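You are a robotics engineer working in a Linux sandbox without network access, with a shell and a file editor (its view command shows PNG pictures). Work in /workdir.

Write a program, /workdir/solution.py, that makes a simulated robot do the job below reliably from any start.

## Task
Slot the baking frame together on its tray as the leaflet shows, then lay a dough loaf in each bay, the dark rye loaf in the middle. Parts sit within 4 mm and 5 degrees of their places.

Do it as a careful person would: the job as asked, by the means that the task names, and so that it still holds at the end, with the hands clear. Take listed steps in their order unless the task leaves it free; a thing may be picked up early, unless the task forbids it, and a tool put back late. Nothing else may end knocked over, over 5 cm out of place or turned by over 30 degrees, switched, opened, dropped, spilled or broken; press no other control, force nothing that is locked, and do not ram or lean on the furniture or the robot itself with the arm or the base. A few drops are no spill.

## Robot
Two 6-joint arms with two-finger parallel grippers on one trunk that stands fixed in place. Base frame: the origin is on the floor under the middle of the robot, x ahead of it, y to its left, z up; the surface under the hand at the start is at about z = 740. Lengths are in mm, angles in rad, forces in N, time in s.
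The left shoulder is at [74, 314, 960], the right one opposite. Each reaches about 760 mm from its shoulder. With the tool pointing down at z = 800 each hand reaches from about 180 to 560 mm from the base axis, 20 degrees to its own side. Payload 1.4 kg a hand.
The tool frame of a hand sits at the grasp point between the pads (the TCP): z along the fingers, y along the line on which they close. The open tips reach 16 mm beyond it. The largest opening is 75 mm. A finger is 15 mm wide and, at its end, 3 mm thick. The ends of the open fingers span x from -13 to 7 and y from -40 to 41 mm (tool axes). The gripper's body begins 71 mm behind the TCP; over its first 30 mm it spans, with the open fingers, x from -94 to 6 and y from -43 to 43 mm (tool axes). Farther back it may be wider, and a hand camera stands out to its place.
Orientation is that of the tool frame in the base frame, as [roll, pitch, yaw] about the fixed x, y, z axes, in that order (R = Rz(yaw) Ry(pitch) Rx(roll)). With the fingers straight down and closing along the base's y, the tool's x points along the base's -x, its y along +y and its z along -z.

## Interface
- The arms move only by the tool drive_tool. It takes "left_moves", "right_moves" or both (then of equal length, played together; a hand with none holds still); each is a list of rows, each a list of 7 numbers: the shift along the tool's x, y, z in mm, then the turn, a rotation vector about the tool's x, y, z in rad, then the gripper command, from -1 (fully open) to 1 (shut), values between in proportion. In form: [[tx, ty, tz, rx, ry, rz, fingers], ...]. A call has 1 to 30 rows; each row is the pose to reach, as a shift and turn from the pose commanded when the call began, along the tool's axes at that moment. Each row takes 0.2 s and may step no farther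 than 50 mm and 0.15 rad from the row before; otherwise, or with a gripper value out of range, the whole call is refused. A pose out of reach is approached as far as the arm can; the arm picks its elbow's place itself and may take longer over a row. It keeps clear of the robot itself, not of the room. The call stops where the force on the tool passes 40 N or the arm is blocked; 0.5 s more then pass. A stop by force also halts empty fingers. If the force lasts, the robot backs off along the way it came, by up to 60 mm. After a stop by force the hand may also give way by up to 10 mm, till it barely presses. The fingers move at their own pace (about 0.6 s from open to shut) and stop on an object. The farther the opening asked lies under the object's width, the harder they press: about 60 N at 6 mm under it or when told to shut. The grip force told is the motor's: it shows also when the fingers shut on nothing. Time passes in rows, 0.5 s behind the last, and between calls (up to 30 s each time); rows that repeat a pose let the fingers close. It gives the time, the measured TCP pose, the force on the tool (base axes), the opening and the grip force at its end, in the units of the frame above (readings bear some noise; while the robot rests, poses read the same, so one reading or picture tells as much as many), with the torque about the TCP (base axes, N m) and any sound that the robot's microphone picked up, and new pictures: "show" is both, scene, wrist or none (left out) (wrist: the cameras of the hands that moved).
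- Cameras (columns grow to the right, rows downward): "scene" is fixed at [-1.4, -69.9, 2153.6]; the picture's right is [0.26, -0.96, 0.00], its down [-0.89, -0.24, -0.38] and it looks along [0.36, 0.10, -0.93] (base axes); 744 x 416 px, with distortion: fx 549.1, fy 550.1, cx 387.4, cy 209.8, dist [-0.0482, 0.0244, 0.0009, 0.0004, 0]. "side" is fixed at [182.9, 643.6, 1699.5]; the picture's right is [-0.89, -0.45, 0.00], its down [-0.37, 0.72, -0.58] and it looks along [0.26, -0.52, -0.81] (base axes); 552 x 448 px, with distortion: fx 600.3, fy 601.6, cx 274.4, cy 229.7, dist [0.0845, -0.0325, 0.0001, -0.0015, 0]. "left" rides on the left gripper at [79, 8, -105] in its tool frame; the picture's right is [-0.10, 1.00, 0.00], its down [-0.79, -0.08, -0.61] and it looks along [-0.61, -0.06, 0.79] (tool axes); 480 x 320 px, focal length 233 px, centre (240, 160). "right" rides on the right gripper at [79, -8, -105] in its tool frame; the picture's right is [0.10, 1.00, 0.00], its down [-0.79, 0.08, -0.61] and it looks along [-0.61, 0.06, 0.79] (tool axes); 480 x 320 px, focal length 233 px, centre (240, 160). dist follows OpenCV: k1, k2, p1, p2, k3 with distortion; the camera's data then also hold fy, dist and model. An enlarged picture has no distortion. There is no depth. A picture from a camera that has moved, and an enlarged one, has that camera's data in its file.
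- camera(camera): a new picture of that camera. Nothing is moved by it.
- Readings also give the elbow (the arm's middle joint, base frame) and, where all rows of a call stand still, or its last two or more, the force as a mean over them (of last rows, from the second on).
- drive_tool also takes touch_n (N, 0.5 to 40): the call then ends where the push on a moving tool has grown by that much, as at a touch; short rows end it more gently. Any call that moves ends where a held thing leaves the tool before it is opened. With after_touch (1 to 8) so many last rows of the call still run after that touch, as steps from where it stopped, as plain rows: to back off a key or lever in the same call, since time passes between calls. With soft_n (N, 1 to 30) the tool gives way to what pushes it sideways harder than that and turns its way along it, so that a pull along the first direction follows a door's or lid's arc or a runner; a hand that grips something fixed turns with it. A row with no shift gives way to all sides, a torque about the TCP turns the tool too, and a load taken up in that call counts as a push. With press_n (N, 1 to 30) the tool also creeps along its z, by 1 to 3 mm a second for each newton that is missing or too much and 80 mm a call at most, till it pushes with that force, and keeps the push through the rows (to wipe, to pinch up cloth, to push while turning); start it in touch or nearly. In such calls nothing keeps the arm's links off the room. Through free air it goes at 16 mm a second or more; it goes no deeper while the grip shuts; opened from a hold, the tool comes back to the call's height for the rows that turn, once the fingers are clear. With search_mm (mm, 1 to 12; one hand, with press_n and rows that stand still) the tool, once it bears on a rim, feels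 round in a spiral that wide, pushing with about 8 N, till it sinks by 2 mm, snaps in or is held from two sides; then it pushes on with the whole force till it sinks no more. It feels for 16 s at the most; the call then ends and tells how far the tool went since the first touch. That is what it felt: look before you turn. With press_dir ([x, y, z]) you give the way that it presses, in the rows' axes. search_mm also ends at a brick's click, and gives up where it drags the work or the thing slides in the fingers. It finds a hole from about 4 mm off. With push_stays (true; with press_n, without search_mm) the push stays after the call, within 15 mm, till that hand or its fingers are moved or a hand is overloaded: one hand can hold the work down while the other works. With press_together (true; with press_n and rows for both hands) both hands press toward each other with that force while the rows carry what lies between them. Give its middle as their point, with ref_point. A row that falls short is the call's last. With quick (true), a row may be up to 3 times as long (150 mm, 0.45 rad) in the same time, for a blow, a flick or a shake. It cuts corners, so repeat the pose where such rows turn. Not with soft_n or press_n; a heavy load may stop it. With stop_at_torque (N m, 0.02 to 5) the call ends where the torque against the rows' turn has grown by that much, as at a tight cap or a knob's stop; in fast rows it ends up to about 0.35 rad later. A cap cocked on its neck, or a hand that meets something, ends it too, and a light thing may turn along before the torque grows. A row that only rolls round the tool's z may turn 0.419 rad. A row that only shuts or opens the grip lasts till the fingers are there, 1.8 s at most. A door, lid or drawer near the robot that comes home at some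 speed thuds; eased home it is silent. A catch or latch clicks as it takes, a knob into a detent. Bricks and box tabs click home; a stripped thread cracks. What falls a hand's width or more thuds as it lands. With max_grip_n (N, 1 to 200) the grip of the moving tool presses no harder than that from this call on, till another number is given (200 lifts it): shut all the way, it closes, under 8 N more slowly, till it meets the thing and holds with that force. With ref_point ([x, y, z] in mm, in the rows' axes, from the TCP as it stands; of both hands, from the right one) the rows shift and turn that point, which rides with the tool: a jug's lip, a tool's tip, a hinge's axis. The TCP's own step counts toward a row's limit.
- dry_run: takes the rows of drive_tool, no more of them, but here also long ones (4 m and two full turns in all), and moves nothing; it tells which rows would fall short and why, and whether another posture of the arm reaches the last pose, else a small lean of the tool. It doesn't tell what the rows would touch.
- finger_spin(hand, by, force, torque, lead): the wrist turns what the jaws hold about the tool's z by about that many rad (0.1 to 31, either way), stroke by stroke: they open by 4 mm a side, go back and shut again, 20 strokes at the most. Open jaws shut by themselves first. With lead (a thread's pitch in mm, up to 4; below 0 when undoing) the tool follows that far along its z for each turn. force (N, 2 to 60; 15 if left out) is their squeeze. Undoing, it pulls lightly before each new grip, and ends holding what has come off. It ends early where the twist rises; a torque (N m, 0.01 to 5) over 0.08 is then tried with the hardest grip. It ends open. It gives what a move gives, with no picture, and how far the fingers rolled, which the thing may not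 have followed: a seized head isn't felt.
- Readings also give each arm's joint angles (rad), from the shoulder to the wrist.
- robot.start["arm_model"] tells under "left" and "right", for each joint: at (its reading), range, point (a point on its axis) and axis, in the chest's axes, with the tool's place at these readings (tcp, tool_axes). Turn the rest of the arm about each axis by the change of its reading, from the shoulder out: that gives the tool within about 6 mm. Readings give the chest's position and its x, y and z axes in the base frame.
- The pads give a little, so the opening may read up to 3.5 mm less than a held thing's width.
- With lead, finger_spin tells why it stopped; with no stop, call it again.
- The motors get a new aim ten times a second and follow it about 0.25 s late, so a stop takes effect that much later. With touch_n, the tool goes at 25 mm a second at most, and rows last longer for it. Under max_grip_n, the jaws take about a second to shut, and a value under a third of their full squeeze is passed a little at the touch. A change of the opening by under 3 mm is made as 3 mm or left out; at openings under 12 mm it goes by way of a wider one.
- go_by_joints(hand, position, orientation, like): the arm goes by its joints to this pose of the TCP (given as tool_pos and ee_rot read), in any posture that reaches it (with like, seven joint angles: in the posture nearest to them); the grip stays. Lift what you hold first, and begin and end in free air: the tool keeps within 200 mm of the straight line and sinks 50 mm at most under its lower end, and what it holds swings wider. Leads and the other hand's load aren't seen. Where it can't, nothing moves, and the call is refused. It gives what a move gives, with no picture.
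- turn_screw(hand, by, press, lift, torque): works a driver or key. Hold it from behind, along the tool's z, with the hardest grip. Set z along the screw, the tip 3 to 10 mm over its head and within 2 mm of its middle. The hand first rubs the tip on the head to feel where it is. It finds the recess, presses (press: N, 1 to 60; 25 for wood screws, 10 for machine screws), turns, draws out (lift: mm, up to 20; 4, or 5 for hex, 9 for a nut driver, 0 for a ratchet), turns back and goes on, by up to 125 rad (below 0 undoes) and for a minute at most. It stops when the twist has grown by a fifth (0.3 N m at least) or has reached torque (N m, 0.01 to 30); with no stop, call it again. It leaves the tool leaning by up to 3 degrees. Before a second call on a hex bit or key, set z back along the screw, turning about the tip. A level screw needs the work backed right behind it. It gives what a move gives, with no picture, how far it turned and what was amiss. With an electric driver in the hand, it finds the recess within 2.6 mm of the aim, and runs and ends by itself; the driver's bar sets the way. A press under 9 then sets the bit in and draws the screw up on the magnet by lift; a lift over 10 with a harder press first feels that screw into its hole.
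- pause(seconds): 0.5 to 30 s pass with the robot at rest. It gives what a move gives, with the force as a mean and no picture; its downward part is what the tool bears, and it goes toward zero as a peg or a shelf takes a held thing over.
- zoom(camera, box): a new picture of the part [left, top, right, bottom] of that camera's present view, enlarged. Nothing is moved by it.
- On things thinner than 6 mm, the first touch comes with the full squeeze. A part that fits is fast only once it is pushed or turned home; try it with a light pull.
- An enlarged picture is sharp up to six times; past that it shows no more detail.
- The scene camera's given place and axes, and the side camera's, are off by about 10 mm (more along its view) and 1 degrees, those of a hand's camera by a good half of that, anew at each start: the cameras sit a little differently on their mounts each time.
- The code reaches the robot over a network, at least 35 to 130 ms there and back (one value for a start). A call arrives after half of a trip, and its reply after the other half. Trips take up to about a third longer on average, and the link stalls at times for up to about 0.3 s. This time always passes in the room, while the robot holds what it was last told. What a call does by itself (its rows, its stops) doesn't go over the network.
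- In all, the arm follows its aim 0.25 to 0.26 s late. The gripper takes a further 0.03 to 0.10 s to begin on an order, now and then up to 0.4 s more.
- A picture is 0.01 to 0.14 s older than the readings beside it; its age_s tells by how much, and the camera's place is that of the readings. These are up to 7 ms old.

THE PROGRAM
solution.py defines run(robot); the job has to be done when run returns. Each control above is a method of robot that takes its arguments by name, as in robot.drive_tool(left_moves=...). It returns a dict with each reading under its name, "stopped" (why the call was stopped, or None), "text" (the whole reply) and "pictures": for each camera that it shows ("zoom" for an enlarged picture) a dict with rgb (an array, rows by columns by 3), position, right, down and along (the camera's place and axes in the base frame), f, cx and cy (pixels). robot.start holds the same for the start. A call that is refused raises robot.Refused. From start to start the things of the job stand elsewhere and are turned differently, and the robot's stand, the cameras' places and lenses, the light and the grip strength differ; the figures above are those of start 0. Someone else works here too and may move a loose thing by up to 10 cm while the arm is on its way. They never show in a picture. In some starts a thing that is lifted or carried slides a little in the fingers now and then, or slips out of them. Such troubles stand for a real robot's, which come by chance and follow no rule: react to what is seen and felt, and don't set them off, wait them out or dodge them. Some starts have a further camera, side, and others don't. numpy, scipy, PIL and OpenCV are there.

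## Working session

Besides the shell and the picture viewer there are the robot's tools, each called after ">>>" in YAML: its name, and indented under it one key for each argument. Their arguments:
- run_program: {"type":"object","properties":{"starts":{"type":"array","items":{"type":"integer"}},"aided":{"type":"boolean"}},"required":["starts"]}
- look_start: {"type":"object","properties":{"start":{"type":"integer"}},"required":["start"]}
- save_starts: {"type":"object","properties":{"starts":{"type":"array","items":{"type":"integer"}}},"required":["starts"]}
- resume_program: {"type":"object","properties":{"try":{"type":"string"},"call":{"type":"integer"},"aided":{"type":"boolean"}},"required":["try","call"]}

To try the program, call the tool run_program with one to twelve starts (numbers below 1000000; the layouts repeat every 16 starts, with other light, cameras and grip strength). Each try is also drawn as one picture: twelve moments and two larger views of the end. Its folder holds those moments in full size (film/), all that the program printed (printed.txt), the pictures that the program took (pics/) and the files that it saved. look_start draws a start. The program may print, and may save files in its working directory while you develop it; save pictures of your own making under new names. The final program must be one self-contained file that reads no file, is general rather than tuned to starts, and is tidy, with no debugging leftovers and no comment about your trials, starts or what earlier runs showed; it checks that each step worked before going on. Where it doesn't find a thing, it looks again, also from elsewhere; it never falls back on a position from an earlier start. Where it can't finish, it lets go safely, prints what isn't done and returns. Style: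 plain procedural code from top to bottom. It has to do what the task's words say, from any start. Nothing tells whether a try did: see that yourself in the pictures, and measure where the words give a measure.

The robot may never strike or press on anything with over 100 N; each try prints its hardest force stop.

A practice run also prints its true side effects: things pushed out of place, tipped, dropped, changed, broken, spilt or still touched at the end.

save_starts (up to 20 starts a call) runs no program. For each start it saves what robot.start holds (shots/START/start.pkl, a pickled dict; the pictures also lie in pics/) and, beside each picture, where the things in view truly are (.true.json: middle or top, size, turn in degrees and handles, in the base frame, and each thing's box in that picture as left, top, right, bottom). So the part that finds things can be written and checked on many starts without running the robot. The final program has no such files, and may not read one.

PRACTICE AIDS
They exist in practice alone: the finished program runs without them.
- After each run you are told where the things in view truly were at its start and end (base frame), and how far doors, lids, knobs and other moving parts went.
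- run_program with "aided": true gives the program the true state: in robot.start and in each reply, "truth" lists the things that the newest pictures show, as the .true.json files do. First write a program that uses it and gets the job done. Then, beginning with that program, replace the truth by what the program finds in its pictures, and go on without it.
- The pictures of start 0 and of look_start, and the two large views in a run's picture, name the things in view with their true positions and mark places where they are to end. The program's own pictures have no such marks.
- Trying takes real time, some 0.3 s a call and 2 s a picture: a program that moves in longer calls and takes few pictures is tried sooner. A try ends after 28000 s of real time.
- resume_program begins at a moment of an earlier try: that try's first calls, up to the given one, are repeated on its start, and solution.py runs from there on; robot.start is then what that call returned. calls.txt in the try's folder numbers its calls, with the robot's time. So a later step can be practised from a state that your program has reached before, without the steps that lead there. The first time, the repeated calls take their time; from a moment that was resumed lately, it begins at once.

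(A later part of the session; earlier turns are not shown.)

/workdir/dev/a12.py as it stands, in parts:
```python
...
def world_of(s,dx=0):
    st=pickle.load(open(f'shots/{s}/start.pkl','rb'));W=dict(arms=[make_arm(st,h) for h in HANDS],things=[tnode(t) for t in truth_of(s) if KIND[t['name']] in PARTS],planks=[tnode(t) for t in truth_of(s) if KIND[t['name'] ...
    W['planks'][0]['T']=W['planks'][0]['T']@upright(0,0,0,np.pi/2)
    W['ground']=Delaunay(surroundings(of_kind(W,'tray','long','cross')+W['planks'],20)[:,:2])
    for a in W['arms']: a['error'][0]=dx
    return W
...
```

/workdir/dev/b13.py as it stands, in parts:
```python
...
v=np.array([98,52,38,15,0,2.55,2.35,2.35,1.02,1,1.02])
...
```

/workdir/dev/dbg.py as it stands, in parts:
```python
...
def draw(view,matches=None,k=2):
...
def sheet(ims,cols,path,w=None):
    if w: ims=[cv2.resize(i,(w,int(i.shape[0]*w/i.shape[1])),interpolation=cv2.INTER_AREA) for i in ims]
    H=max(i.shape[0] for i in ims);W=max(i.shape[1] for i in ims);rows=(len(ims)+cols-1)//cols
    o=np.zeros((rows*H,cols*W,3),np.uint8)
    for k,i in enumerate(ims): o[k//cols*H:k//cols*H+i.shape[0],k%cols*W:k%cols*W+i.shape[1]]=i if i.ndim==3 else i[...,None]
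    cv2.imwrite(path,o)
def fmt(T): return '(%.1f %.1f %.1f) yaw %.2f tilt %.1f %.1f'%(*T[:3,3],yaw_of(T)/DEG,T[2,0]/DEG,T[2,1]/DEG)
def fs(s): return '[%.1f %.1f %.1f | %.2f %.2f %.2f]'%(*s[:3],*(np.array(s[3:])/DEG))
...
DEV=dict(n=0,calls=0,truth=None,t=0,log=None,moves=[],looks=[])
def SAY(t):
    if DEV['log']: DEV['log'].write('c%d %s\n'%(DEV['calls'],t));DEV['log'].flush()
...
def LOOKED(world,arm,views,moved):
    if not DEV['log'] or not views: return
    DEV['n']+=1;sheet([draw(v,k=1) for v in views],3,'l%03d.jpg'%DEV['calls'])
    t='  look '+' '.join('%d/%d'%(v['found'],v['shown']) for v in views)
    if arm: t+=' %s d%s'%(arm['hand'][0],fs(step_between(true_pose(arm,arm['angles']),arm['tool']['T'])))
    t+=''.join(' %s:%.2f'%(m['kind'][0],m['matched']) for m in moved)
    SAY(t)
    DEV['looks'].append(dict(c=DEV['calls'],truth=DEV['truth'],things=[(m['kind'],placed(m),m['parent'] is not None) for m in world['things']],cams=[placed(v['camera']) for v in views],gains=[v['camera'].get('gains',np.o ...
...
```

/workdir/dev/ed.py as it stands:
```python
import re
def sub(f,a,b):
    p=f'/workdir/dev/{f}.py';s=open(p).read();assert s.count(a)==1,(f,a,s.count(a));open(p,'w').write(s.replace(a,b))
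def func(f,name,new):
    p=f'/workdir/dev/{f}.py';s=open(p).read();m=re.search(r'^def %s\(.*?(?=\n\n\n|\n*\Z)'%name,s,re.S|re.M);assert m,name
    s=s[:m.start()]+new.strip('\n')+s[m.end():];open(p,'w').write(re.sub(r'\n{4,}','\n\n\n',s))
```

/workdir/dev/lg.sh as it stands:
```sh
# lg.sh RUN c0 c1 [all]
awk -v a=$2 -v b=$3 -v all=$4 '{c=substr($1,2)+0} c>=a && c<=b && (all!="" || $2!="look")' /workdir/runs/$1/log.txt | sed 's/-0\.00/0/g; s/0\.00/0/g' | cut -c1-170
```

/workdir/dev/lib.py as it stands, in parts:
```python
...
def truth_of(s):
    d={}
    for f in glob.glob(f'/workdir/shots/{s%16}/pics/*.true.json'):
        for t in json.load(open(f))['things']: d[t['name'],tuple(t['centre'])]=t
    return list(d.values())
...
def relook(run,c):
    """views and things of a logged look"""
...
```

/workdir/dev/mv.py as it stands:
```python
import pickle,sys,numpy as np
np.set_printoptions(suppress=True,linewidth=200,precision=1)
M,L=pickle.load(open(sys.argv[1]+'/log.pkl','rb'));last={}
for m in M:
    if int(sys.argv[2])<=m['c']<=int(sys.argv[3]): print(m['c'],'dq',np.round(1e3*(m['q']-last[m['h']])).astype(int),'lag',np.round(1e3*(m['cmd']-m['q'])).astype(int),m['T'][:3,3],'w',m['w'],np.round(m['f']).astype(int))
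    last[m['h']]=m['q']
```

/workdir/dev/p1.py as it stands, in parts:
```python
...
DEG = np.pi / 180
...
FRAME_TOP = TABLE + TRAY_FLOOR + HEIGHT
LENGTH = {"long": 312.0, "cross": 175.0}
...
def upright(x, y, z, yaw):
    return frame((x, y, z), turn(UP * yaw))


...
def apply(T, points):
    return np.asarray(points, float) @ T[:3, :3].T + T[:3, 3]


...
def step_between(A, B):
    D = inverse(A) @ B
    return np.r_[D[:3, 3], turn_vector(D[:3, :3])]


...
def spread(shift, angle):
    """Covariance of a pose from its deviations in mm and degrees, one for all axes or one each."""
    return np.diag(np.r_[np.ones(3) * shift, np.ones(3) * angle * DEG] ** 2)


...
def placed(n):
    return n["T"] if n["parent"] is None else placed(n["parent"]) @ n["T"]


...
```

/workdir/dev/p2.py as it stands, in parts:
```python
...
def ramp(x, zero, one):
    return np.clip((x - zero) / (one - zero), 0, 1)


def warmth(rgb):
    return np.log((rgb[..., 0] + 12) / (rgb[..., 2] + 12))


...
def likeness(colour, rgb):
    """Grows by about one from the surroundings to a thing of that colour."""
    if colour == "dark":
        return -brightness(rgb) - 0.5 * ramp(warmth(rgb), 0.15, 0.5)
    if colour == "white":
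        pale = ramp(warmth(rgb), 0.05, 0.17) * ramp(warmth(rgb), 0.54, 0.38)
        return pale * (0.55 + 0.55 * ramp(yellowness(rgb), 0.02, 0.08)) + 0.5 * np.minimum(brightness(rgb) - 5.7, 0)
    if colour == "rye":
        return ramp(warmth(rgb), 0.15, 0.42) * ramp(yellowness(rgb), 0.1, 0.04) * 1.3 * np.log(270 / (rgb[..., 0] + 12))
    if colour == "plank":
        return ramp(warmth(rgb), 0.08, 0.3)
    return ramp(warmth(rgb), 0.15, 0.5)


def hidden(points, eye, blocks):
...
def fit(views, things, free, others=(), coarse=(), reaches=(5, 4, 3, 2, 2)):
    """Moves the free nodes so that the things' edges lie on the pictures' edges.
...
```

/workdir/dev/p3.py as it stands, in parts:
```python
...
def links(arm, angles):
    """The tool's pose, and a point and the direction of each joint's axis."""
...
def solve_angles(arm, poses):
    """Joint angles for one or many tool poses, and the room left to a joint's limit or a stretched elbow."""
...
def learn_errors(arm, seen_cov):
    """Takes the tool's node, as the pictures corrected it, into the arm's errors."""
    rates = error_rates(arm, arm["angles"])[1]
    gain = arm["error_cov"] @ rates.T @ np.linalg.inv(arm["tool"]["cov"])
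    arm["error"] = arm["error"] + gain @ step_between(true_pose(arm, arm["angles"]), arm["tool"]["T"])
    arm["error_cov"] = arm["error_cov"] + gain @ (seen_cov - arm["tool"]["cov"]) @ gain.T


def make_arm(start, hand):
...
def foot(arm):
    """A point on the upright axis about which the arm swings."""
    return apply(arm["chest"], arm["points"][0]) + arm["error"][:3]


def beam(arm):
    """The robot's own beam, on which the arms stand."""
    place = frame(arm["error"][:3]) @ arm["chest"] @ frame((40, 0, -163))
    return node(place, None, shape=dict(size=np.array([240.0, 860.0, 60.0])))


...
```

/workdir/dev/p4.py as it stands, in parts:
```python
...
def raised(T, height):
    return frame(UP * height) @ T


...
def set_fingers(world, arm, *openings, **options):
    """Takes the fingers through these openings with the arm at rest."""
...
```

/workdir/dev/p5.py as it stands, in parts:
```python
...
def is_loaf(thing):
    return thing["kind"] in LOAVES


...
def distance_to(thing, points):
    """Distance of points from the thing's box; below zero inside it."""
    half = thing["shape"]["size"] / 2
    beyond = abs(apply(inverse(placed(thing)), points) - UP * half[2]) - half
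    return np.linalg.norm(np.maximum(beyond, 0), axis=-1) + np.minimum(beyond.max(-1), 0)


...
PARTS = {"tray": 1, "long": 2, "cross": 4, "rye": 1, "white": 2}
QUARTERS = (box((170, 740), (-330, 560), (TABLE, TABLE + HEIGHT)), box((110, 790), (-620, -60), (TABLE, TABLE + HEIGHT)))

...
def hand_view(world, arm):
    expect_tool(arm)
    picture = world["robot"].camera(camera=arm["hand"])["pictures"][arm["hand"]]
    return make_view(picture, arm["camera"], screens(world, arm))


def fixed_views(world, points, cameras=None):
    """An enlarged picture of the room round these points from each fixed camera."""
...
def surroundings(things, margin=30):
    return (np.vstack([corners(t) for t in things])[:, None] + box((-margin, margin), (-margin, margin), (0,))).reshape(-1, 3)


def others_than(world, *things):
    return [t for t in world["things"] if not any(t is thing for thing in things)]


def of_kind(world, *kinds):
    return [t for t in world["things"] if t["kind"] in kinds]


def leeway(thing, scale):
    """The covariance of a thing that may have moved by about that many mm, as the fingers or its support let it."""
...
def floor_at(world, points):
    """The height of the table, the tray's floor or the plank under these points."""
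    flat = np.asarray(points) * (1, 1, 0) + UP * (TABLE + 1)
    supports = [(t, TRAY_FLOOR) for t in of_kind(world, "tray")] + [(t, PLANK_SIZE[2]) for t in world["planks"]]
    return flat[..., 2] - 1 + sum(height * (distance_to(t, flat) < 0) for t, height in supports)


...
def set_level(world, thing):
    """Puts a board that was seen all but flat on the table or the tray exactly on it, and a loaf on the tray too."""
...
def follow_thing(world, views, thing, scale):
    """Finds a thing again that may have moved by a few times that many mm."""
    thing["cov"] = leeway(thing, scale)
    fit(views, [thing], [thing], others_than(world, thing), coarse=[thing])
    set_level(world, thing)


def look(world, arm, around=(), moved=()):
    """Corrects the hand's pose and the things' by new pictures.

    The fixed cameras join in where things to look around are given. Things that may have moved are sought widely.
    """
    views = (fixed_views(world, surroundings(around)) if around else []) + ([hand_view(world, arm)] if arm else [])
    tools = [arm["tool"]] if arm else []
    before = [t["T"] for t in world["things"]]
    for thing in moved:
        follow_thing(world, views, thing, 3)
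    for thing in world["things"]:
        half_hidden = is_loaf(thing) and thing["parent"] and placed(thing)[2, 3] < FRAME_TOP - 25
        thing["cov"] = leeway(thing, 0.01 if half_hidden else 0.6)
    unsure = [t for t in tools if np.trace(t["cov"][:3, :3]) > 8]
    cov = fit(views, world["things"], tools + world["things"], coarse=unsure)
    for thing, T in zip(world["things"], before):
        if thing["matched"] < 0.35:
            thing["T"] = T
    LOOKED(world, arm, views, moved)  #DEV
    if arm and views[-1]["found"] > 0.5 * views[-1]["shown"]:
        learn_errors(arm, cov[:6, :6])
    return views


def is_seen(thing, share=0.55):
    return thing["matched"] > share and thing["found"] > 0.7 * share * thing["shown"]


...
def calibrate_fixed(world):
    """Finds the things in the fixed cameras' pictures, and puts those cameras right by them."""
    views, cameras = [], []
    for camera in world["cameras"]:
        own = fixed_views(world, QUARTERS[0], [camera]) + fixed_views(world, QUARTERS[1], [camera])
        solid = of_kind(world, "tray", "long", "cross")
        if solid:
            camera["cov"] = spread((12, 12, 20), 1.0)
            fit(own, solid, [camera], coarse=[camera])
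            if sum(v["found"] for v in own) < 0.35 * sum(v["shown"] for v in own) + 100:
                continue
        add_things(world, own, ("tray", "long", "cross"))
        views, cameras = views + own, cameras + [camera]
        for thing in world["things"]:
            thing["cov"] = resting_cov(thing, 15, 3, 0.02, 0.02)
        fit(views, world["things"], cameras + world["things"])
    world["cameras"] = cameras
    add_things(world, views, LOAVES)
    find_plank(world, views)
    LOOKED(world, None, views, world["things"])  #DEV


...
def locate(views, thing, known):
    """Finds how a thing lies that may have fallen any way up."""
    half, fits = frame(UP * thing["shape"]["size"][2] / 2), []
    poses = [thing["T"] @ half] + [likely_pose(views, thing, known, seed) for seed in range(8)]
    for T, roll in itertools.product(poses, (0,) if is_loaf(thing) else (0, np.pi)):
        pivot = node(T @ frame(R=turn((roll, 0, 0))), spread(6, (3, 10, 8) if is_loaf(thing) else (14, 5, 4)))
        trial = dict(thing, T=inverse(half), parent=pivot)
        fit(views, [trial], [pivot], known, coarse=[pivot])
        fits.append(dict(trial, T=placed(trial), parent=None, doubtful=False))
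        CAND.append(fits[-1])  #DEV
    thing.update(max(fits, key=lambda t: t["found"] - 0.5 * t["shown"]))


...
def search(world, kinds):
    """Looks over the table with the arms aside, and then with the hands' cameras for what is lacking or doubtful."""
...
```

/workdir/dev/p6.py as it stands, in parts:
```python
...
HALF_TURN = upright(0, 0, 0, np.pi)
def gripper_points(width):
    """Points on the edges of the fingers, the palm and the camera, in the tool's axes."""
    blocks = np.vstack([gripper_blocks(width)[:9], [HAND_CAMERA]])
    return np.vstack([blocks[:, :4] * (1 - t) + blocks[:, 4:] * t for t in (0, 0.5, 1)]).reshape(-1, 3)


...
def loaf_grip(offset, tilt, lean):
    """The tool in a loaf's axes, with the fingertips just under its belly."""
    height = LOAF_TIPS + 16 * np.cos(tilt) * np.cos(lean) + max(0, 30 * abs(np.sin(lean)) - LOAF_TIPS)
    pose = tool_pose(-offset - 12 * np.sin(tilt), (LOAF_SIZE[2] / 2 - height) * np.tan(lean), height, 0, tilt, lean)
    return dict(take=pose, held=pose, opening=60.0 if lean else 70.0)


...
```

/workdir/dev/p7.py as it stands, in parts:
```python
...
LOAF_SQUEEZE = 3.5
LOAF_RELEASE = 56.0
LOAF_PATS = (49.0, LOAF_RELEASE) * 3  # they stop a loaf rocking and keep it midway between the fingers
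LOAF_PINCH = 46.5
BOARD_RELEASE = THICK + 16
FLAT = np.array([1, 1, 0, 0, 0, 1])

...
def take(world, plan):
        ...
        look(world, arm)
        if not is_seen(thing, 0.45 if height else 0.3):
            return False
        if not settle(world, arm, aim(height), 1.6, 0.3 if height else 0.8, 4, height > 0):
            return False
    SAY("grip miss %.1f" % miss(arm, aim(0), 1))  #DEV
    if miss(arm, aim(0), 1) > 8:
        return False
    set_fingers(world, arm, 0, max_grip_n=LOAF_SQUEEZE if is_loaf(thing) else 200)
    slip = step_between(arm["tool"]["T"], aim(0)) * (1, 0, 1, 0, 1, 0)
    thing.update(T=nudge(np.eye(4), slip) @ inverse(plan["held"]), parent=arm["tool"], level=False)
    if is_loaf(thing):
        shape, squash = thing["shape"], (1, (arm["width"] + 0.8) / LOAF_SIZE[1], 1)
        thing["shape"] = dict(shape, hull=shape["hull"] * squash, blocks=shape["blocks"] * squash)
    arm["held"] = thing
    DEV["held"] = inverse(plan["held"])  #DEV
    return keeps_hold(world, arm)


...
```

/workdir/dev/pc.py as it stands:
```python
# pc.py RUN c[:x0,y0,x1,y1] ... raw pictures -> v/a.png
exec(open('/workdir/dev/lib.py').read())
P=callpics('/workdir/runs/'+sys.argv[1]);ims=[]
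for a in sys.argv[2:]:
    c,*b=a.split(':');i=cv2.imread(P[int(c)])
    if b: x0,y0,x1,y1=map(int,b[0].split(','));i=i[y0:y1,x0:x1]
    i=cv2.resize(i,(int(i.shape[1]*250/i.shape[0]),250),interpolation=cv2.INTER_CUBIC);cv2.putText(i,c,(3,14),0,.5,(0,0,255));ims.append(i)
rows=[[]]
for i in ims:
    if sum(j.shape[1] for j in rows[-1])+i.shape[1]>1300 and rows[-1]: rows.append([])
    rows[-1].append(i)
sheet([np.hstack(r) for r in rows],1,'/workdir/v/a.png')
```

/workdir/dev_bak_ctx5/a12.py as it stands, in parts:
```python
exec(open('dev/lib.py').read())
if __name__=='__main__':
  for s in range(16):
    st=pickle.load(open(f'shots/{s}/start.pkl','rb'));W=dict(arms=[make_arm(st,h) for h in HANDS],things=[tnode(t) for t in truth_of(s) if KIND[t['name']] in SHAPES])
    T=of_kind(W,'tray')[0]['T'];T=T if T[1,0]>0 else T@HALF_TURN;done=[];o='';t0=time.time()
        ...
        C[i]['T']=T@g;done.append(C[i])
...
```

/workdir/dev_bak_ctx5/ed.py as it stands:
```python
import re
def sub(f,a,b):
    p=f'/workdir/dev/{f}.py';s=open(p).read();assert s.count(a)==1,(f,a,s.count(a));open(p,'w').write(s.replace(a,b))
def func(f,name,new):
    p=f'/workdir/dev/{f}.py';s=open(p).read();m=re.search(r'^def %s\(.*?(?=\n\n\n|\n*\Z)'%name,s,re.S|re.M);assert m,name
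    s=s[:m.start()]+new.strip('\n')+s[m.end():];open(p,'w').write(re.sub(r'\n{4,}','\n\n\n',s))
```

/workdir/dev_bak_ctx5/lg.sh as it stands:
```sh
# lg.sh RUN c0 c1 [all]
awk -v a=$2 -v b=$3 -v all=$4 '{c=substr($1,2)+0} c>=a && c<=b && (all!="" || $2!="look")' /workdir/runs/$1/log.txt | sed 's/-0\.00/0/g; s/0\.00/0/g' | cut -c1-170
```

```bash
cd /workdir; cat > dev/c8.py <<'E'
exec(open('/workdir/dev/lib.py').read())
import re
for run in sys.argv[1:]:
    log=open(run+'/log.txt').read();F=np.zeros((3,2))
    for c in [int(c) for c in re.findall(r'c(\d+) (?:left at|seated)',log)][-8:]:
        views,things=relook(run,c)
        for t in things: t['cov']=spread(.5,.1)
        B=[t for t in things if t['kind'] in LENGTH]
        fit(views,B,B,[t for t in things if t['kind'] not in LENGTH],reaches=(3,2))
        F[-len(views):]+=[(v['found'],v['shown']) for v in views]
    print(run[14:],(F[:,0]/F[:,1]*100).round(1),end=' ')
views,things=relook('runs/022_start107',861)
for t in things: t['level']=True
W=dict(things=things,planks=[]);t=of_kind(W,'long')[0];follow_thing(W,views,t,3);print(fmt(t['T']),t['found'],t['shown'])
E
python dev/c8.py runs/022_start1{07,09,11,12}; python - <<'E'
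exec(open('/workdir/dev/ed.py').read())
sub('p2','''    return ramp(warmth(rgb), 0.15, 0.5)

''','''    return ramp(warmth(rgb), 0.15, 0.5) * ramp(rgb[..., 0], 14, 38)

''')
func('p5','look','''
def look(world, arm, around=(), moved=()):
    """Corrects the hand's pose and the things' by new pictures. Things that may have moved are sought widely.

    The fixed cameras join in where things to look around are given; over the tray, the second is tuned to the first.
    """
    views = (fixed_views(world, surroundings(around)) if around else []) + ([hand_view(world, arm)] if arm else [])
    tools = [arm["tool"]] if arm else []
    tuned = world["cameras"][1:] if any(t["kind"] == "tray" for t in around) else []
    before = [t["T"] for t in world["things"]]
    for thing in moved:
        follow_thing(world, views, thing, 3)
    for thing in world["things"]:
        half_hidden = is_loaf(thing) and thing["parent"] and placed(thing)[2, 3] < FRAME_TOP - 25
        thing["cov"] = leeway(thing, 0.01 if half_hidden else 0.6)
    unsure = [t for t in tools if np.trace(t["cov"][:3, :3]) > 8]
    cov = fit(views, world["things"], tools + world["things"] + tuned, coarse=unsure)
    for thing, T in zip(world["things"], before):
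        if thing["matched"] < 0.35:
            thing["T"] = T
    for camera in tuned:
        camera["cov"] = np.linalg.inv(0.7 * np.linalg.inv(cov[-6:, -6:]) + 0.3 * np.linalg.inv(LOOSE_MOUNT))
    LOOKED(world, arm, views, moved)  #DEV
    if arm and views[-1]["found"] > 0.5 * views[-1]["shown"]:
        learn_errors(arm, cov[:6, :6])
    return views
''')
sub('p5','''            camera["cov"] = spread((12, 12, 20), 1.0)
''','''            camera["cov"] = LOOSE_MOUNT
''')
sub('p5','''QUARTERS = (''','''LOOSE_MOUNT = spread((12, 12, 20), 1.0)
QUARTERS = (''')
E
python dev/c8.py runs/022_start1{07,09,11,12}
```

```text
107 [84.1 76.9 87.8] 109 [94.7 92.3 91.2] 111 [96.8 96.6 91.9] 112 [92.8 95.6 95.5] (363.8 -113.3 744.0) yaw 88.69 tilt 0.0 0.0 88.97373977026903 163.46692492475665
107 [83.8 76.4 87.2] 109 [94.8 89.6 90.4] 111 [96.8 95.9 91.6] 112 [92.6 94.1 95.5] (363.8 -113.3 744.0) yaw 88.69 tilt 0.0 0.0 86.00354705553478 158.5783678598771
```

```bash
cd /workdir; cat > /tmp/t2.py <<'E'
exec(open('/workdir/dev/lib.py').read())
run='runs/022_start107';ims=[]
views,things=relook(run,861)
for t in things: t['level']=True
W=dict(things=things,planks=[]);t,u=of_kind(W,'long');T0=t['T']
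true=u['T']@upright(0,-127,0,0)
for T in (T0,true):
  for vs in (views[:1],views[1:],views):
    t['T']=T;follow_thing(W,vs,t,3);print(fs(step_between(true,t['T'])),int(t['found']),int(t['shown']))
  ims.append(draw(views[0],k=2)[60:460,300:1150])
sheet(ims,1,'v/a.png',700)
E
python /tmp/t2.py
```

```text
[3.4 -0.0 0.0 | -0.00 0.00 -0.02] 116 117
[3.8 -4.5 0.0 | -0.00 0.00 2.78] 28 43
[3.7 -4.6 0.0 | -0.00 0.00 2.73] 86 158
[3.3 -0.0 0.0 | -0.00 0.00 -0.02] 116 117
[-1.1 -3.8 0.0 | -0.00 0.00 2.57] 26 43
[3.5 -4.5 0.0 | -0.00 0.00 2.72] 84 158
```

View /workdir/v/a.png

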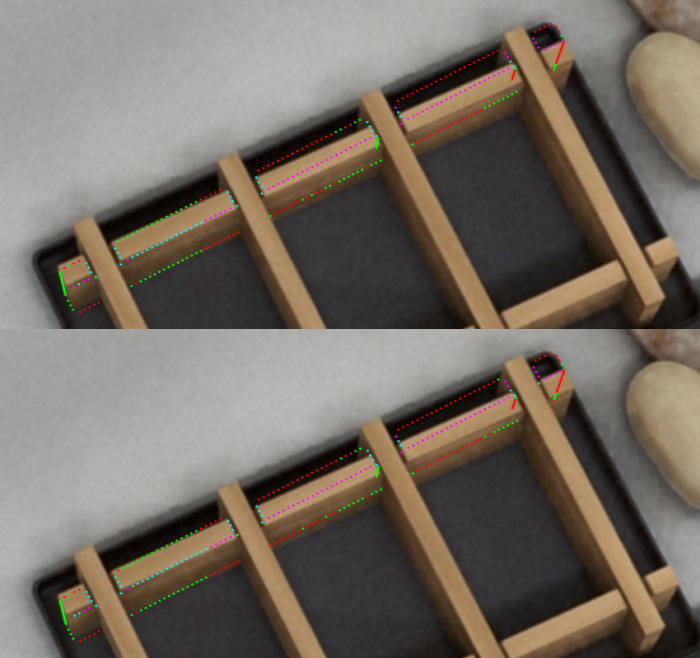

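```bash
cd /workdir; python - <<'E'
exec(open('/workdir/dev/ed.py').read())
func('p5','follow_thing','''
def fitness(thing):
    return thing["found"] - 0.5 * thing["shown"]


def follow_thing(world, views, thing, scale):
    """Finds a thing again that may have moved by a few times that many mm. In doubt, each view leads a search."""
    others, trials = others_than(world, thing), []
    for leading in [views, []] + [[view] for view in views]:
        trial = dict(thing, cov=leeway(thing, scale))
        if leading:
            fit(leading, [trial], [trial], others, coarse=[trial])
        if leading is not views:
            fit(views, [trial], [trial], others)
        trials.append(trial)
        if trial["found"] >= 0.75 * trial["shown"]:
            break
    thing.update(max(trials, key=fitness))
    set_level(world, thing)
''')
sub('p5','max(fits, key=lambda t: t["found"] - 0.5 * t["shown"])','max(fits, key=fitness)')
sub('p2','ramp(rgb[..., 0], 14, 38)','ramp(rgb[..., 0], 12, 32)')
sub('p7','''    set_fingers(world, arm, 0, max_grip_n=LOAF_SQUEEZE if is_loaf(thing) else 200)
''','''    set_fingers(world, arm, 0, max_grip_n=LOAF_SQUEEZE if is_loaf(thing) else 200)
    if is_loaf(thing) and arm["width"] > LOAF_LOOSE:
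        SAY("regrip w%.1f" % arm["width"])  #DEV
        set_fingers(world, arm, LOAF_RELEASE)
        set_fingers(world, arm, 0)
''')
sub('p7','''LOAF_PINCH = 46.5
''','''LOAF_PINCH = 46.5
LOAF_LOOSE = 47.0  # fingers that stop wider than this have not got a proper hold
''')
E
python /tmp/t2.py; sh dev/lg.sh 022_start107 1003 1018 1; python dev/mv.py runs/022_start107 1008 1013; python dev/pc.py 022_start107 1009 1010 1011
```

```text
[3.3 -0.0 0.0 | -0.00 0.00 -0.02] 116 117
[3.8 -4.5 0.0 | -0.00 0.00 2.78] 30 43
[3.4 -0.0 0.0 | -0.00 0.00 -0.04] 117 155
[3.3 -0.0 0.0 | -0.00 0.00 -0.02] 114 115
[2.1 0.2 0.0 | -0.00 0.00 -0.57] 26 32
[3.3 -0.0 0.0 | -0.00 0.00 -0.03] 117 155
c1003   look 270/324 883/1105 381/455 r d[0.4 0.8 -0.1 | -0.06 0.06 -0.05] w:0.83
c1003 left at [0.7 0.1 0.0 | 0 0 -1.05]
c1003 == rye 0.0 X
c1008 == detour R28(u2 t-8 l42) (270.0 -440.0 752.0) yaw 157.50 tilt 0.0 0.0
c1012   look 21/25 75/76 208/226 r d[0.5 -1.8 -0.8 | -0.06 -0.10 -0.02] r:0.93
c1013 SEARCH
c1018 == rye 0.0 X
1009 dq [ 17 592 -59 217 216 950] lag [11 20 -2 20 11  7] [ 157.4 -508.7  860. ] w 59.6 [ 0 -1  2]
1013 dq [ 56  -8  -8  -2  35 -39] lag [  5 -16   1  -8  14  -7] [ 173.8 -501.4  861.9] w 59.6 [ 4 -6 -1]Traceback (most recent call last):
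  File "/workdir/dev/pc.py", line 5, in <module>
    c,*b=a.split(':');i=cv2.imread(P[int(c)])
                                   ~^^^^^^^^
KeyError: 1009
```

View /workdir/v/a.png

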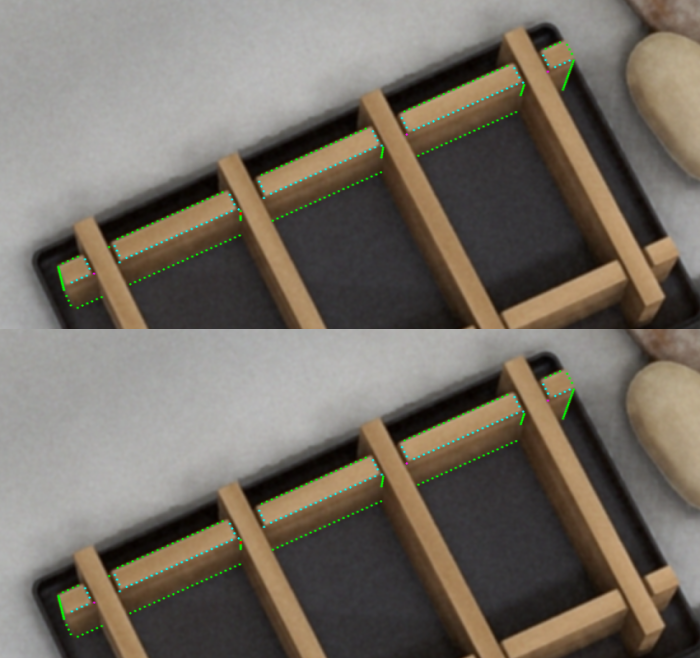

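```bash
cd /workdir; python dev/pc.py 022_start107 1010 1011 1012; cat > /tmp/t3.py <<'E'
exec(open('/workdir/dev/lib.py').read())
s=pickle.load(open('/workdir/shots/11/start.pkl','rb'));A=make_arm(s,'right')
mv,lk=pickle.load(open('runs/022_start107/log.pkl','rb'))
for c in (8,28,1003,1012):
    L=[l for l in lk if l['c']==c][-1];print(c,[(k[0],fmt(T)) for k,T,h in L['things'] if k in('rye','tray')])
m=[m for m in mv if m['c']==1009][0];print(fmt(m['T']),fmt(links(A,m['q'])[0]),m['q'],foot(A))
print([ (t['name'],t['centre'],t['yaw']) for t in truth_of(11) if 'loaf' in t['name']])
E
python /tmp/t3.py
```

```text
8 [('t', '(291.8 -109.3 740.0) yaw 86.19 tilt 0.0 0.0'), ('r', '(141.1 -486.8 747.9) yaw 9.00 tilt 0.6 -2.7')]
28 [('t', '(292.4 -109.4 740.0) yaw 86.17 tilt 0.0 0.0'), ('r', '(141.1 -486.8 747.9) yaw 9.00 tilt 0.6 -2.7')]
1003 [('t', '(292.1 -109.4 740.0) yaw 86.24 tilt 0.1 -0.0'), ('r', '(141.5 -486.8 747.9) yaw 8.61 tilt 1.1 -3.4')]
1012 [('t', '(292.1 -109.4 740.0) yaw 86.24 tilt 0.1 -0.0'), ('r', '(143.7 -477.1 740.1) yaw -0.72 tilt 6.9 0.5')]
(157.4 -508.7 860.0) yaw -166.39 tilt 4.9 38.7 (177.0 -479.0 863.2) yaw -165.48 tilt 5.2 38.8 [-0.95  0.64  0.18 -0.08  0.19  1.24] [  60.22 -299.78  919.1 ]
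[('rye dough loaf', [162.0, -447.0, 759.0], 2.0), ('white dough loaf', [309.0, -290.0, 766.0], -174.0), ('white dough loaf', [447.0, -437.0, 771.0], 55.0), ('floured loaf board', [344.0, -388.0, 746.0], -83.0)]
```

View /workdir/v/a.png

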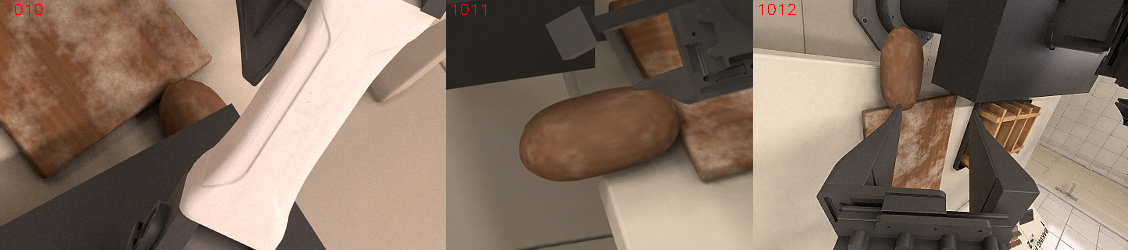

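```bash
cd /workdir; cat > /tmp/t3.py <<'E'
exec(open('dev/a12.py').read().split("if __name__")[0])
W=world_of(11);A=W['arms'][1];t=of_kind(W,'rye')[0];R=[]
for off,tilt,lean,e in itertools.product((4,9,-3,-9,15),range(-48,49,4),range(-60,61,6),(0,1)):
    g=loaf_grip(off,tilt*DEG,lean*DEG);T=t['T']@(HALF_TURN if e else np.eye(4))@g['take']
    room=solve_angles(A,T)[1]
    if room<.03: continue
    P=gripper_points(g['opening']);C=apply(T,P);d=distance_to(beam(A),C)
    fl=(C[:,2]-floor_at(W,C)).min()
    R.append((d.min(),off,tilt,lean,e,room,solve_angles(A,raised(T,15))[1],fl,*P[d.argmin()]))
R=np.array(R);R=R[R[:,7]>-5]
for e in (0,1):
  for off in (4,9,-3,-9,15):
    for lo,hi in ((0,25),(26,43),(44,60)):
      S=R[(R[:,1]==off)&(R[:,4]==e)&(abs(R[:,3])>=lo)&(abs(R[:,3])<=hi)]
      if len(S) and S[:,0].max()>14: print(S[S[:,0].argmax()].round(2))
E
python /tmp/t3.py; grep -n "SHORT" runs/01[5-9]*/log.txt | head; ls runs/016_start43 runs/017_start43 | head -20; head -c 1500 runs/017_start43/printed.txt
```

```text
[ 19.08   4.   -44.     6.     0.     0.56   0.52  -4.45   6.    37.5  -12.  ]
[ 15.11   9.   -44.     6.     0.     0.57   0.53  -4.45   6.    44.   -27.  ]
[ 24.21  -3.   -40.     0.     0.     0.64   0.6    0.1    6.    42.5  -12.  ]
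[14.28 -3.   -8.   60.    0.    0.03  0.   -2.72 -1.   32.5  16.  ]
[ 28.12  -9.   -40.     0.     0.     0.62   0.58   0.1    6.    42.5  -12.  ]
[ 17.85  -9.   -32.    36.     0.     0.32   0.29  -4.9    6.    37.5  -12.  ]
[14.47 -9.   -4.   60.    0.    0.04  0.01 -2.44  6.   32.5  16.  ]
[ 14.2    4.     8.   -60.     1.     0.07   0.04  -2.58  -1.   -32.5   16.  ]
[ 14.98   9.    12.   -60.     1.     0.05   0.01  -2.79  -8.   -32.5   16.  ]
[ 14.58  15.    24.   -42.     1.     0.14   0.14  -3.49  -8.   -32.5   16.  ]
[ 16.67  15.    12.   -60.     1.     0.04   0.01  -2.79  -8.   -32.5   16.  ]
runs/018_start59/log.txt:10:c28 SHORT row 5 (row 5: the arm would meet the robot's body; short by 9.0 mm and 0.035 rad)
runs/018_start59/log.txt:11:c30 SHORT row 3 (row 3: the arm would meet the robot's body; short by 8.0 mm and 0.035 rad)
runs/018_start59/log.txt:12:c32 SHORT row 2 (row 2: the arm would meet the robot's body; short by 3.0 mm and 0.017 rad)
runs/018_start59/log.txt:13:c38 SHORT row 2 (row 2: the arm would meet the robot's body; short by 5.0 mm and 0.017 rad)
runs/018_start59/log.txt:14:c40 SHORT row 2 (row 2: the arm would meet the robot's body; short by 4.0 mm and 0.017 rad)
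runs/018_start59/log.txt:15:c42 SHORT row 2 (row 2: the arm would meet the robot's body; short by 4.0 mm and 0.017 rad)
runs/018_start59/log.txt:17:c49 SHORT row 2 (row 2: the arm would meet the robot's body; short by 5.0 mm and 0.017 rad)
runs/018_start59/log.txt:18:c51 SHORT row 2 (row 2: the arm would meet the robot's body; short by 5.0 mm and 0.017 rad)
runs/018_start59/log.txt:19:c53 SHORT row 2 (row 2: the arm would meet the robot's body; short by 4.0 mm and 0.017 rad)
runs/018_start59/log.txt:21:c60 SHORT row 2 (row 2: the arm would meet the robot's body; short by 6.0 mm and 0.017 rad)
runs/016_start43:
calls.txt
film
film.png
printed.txt
solution.py

runs/017_start43:
calls.txt
dry.pkl
film
film.png
printed.txt
solution.py
['stopped', 'text', 'right hand would fall short', 'pictures']
```

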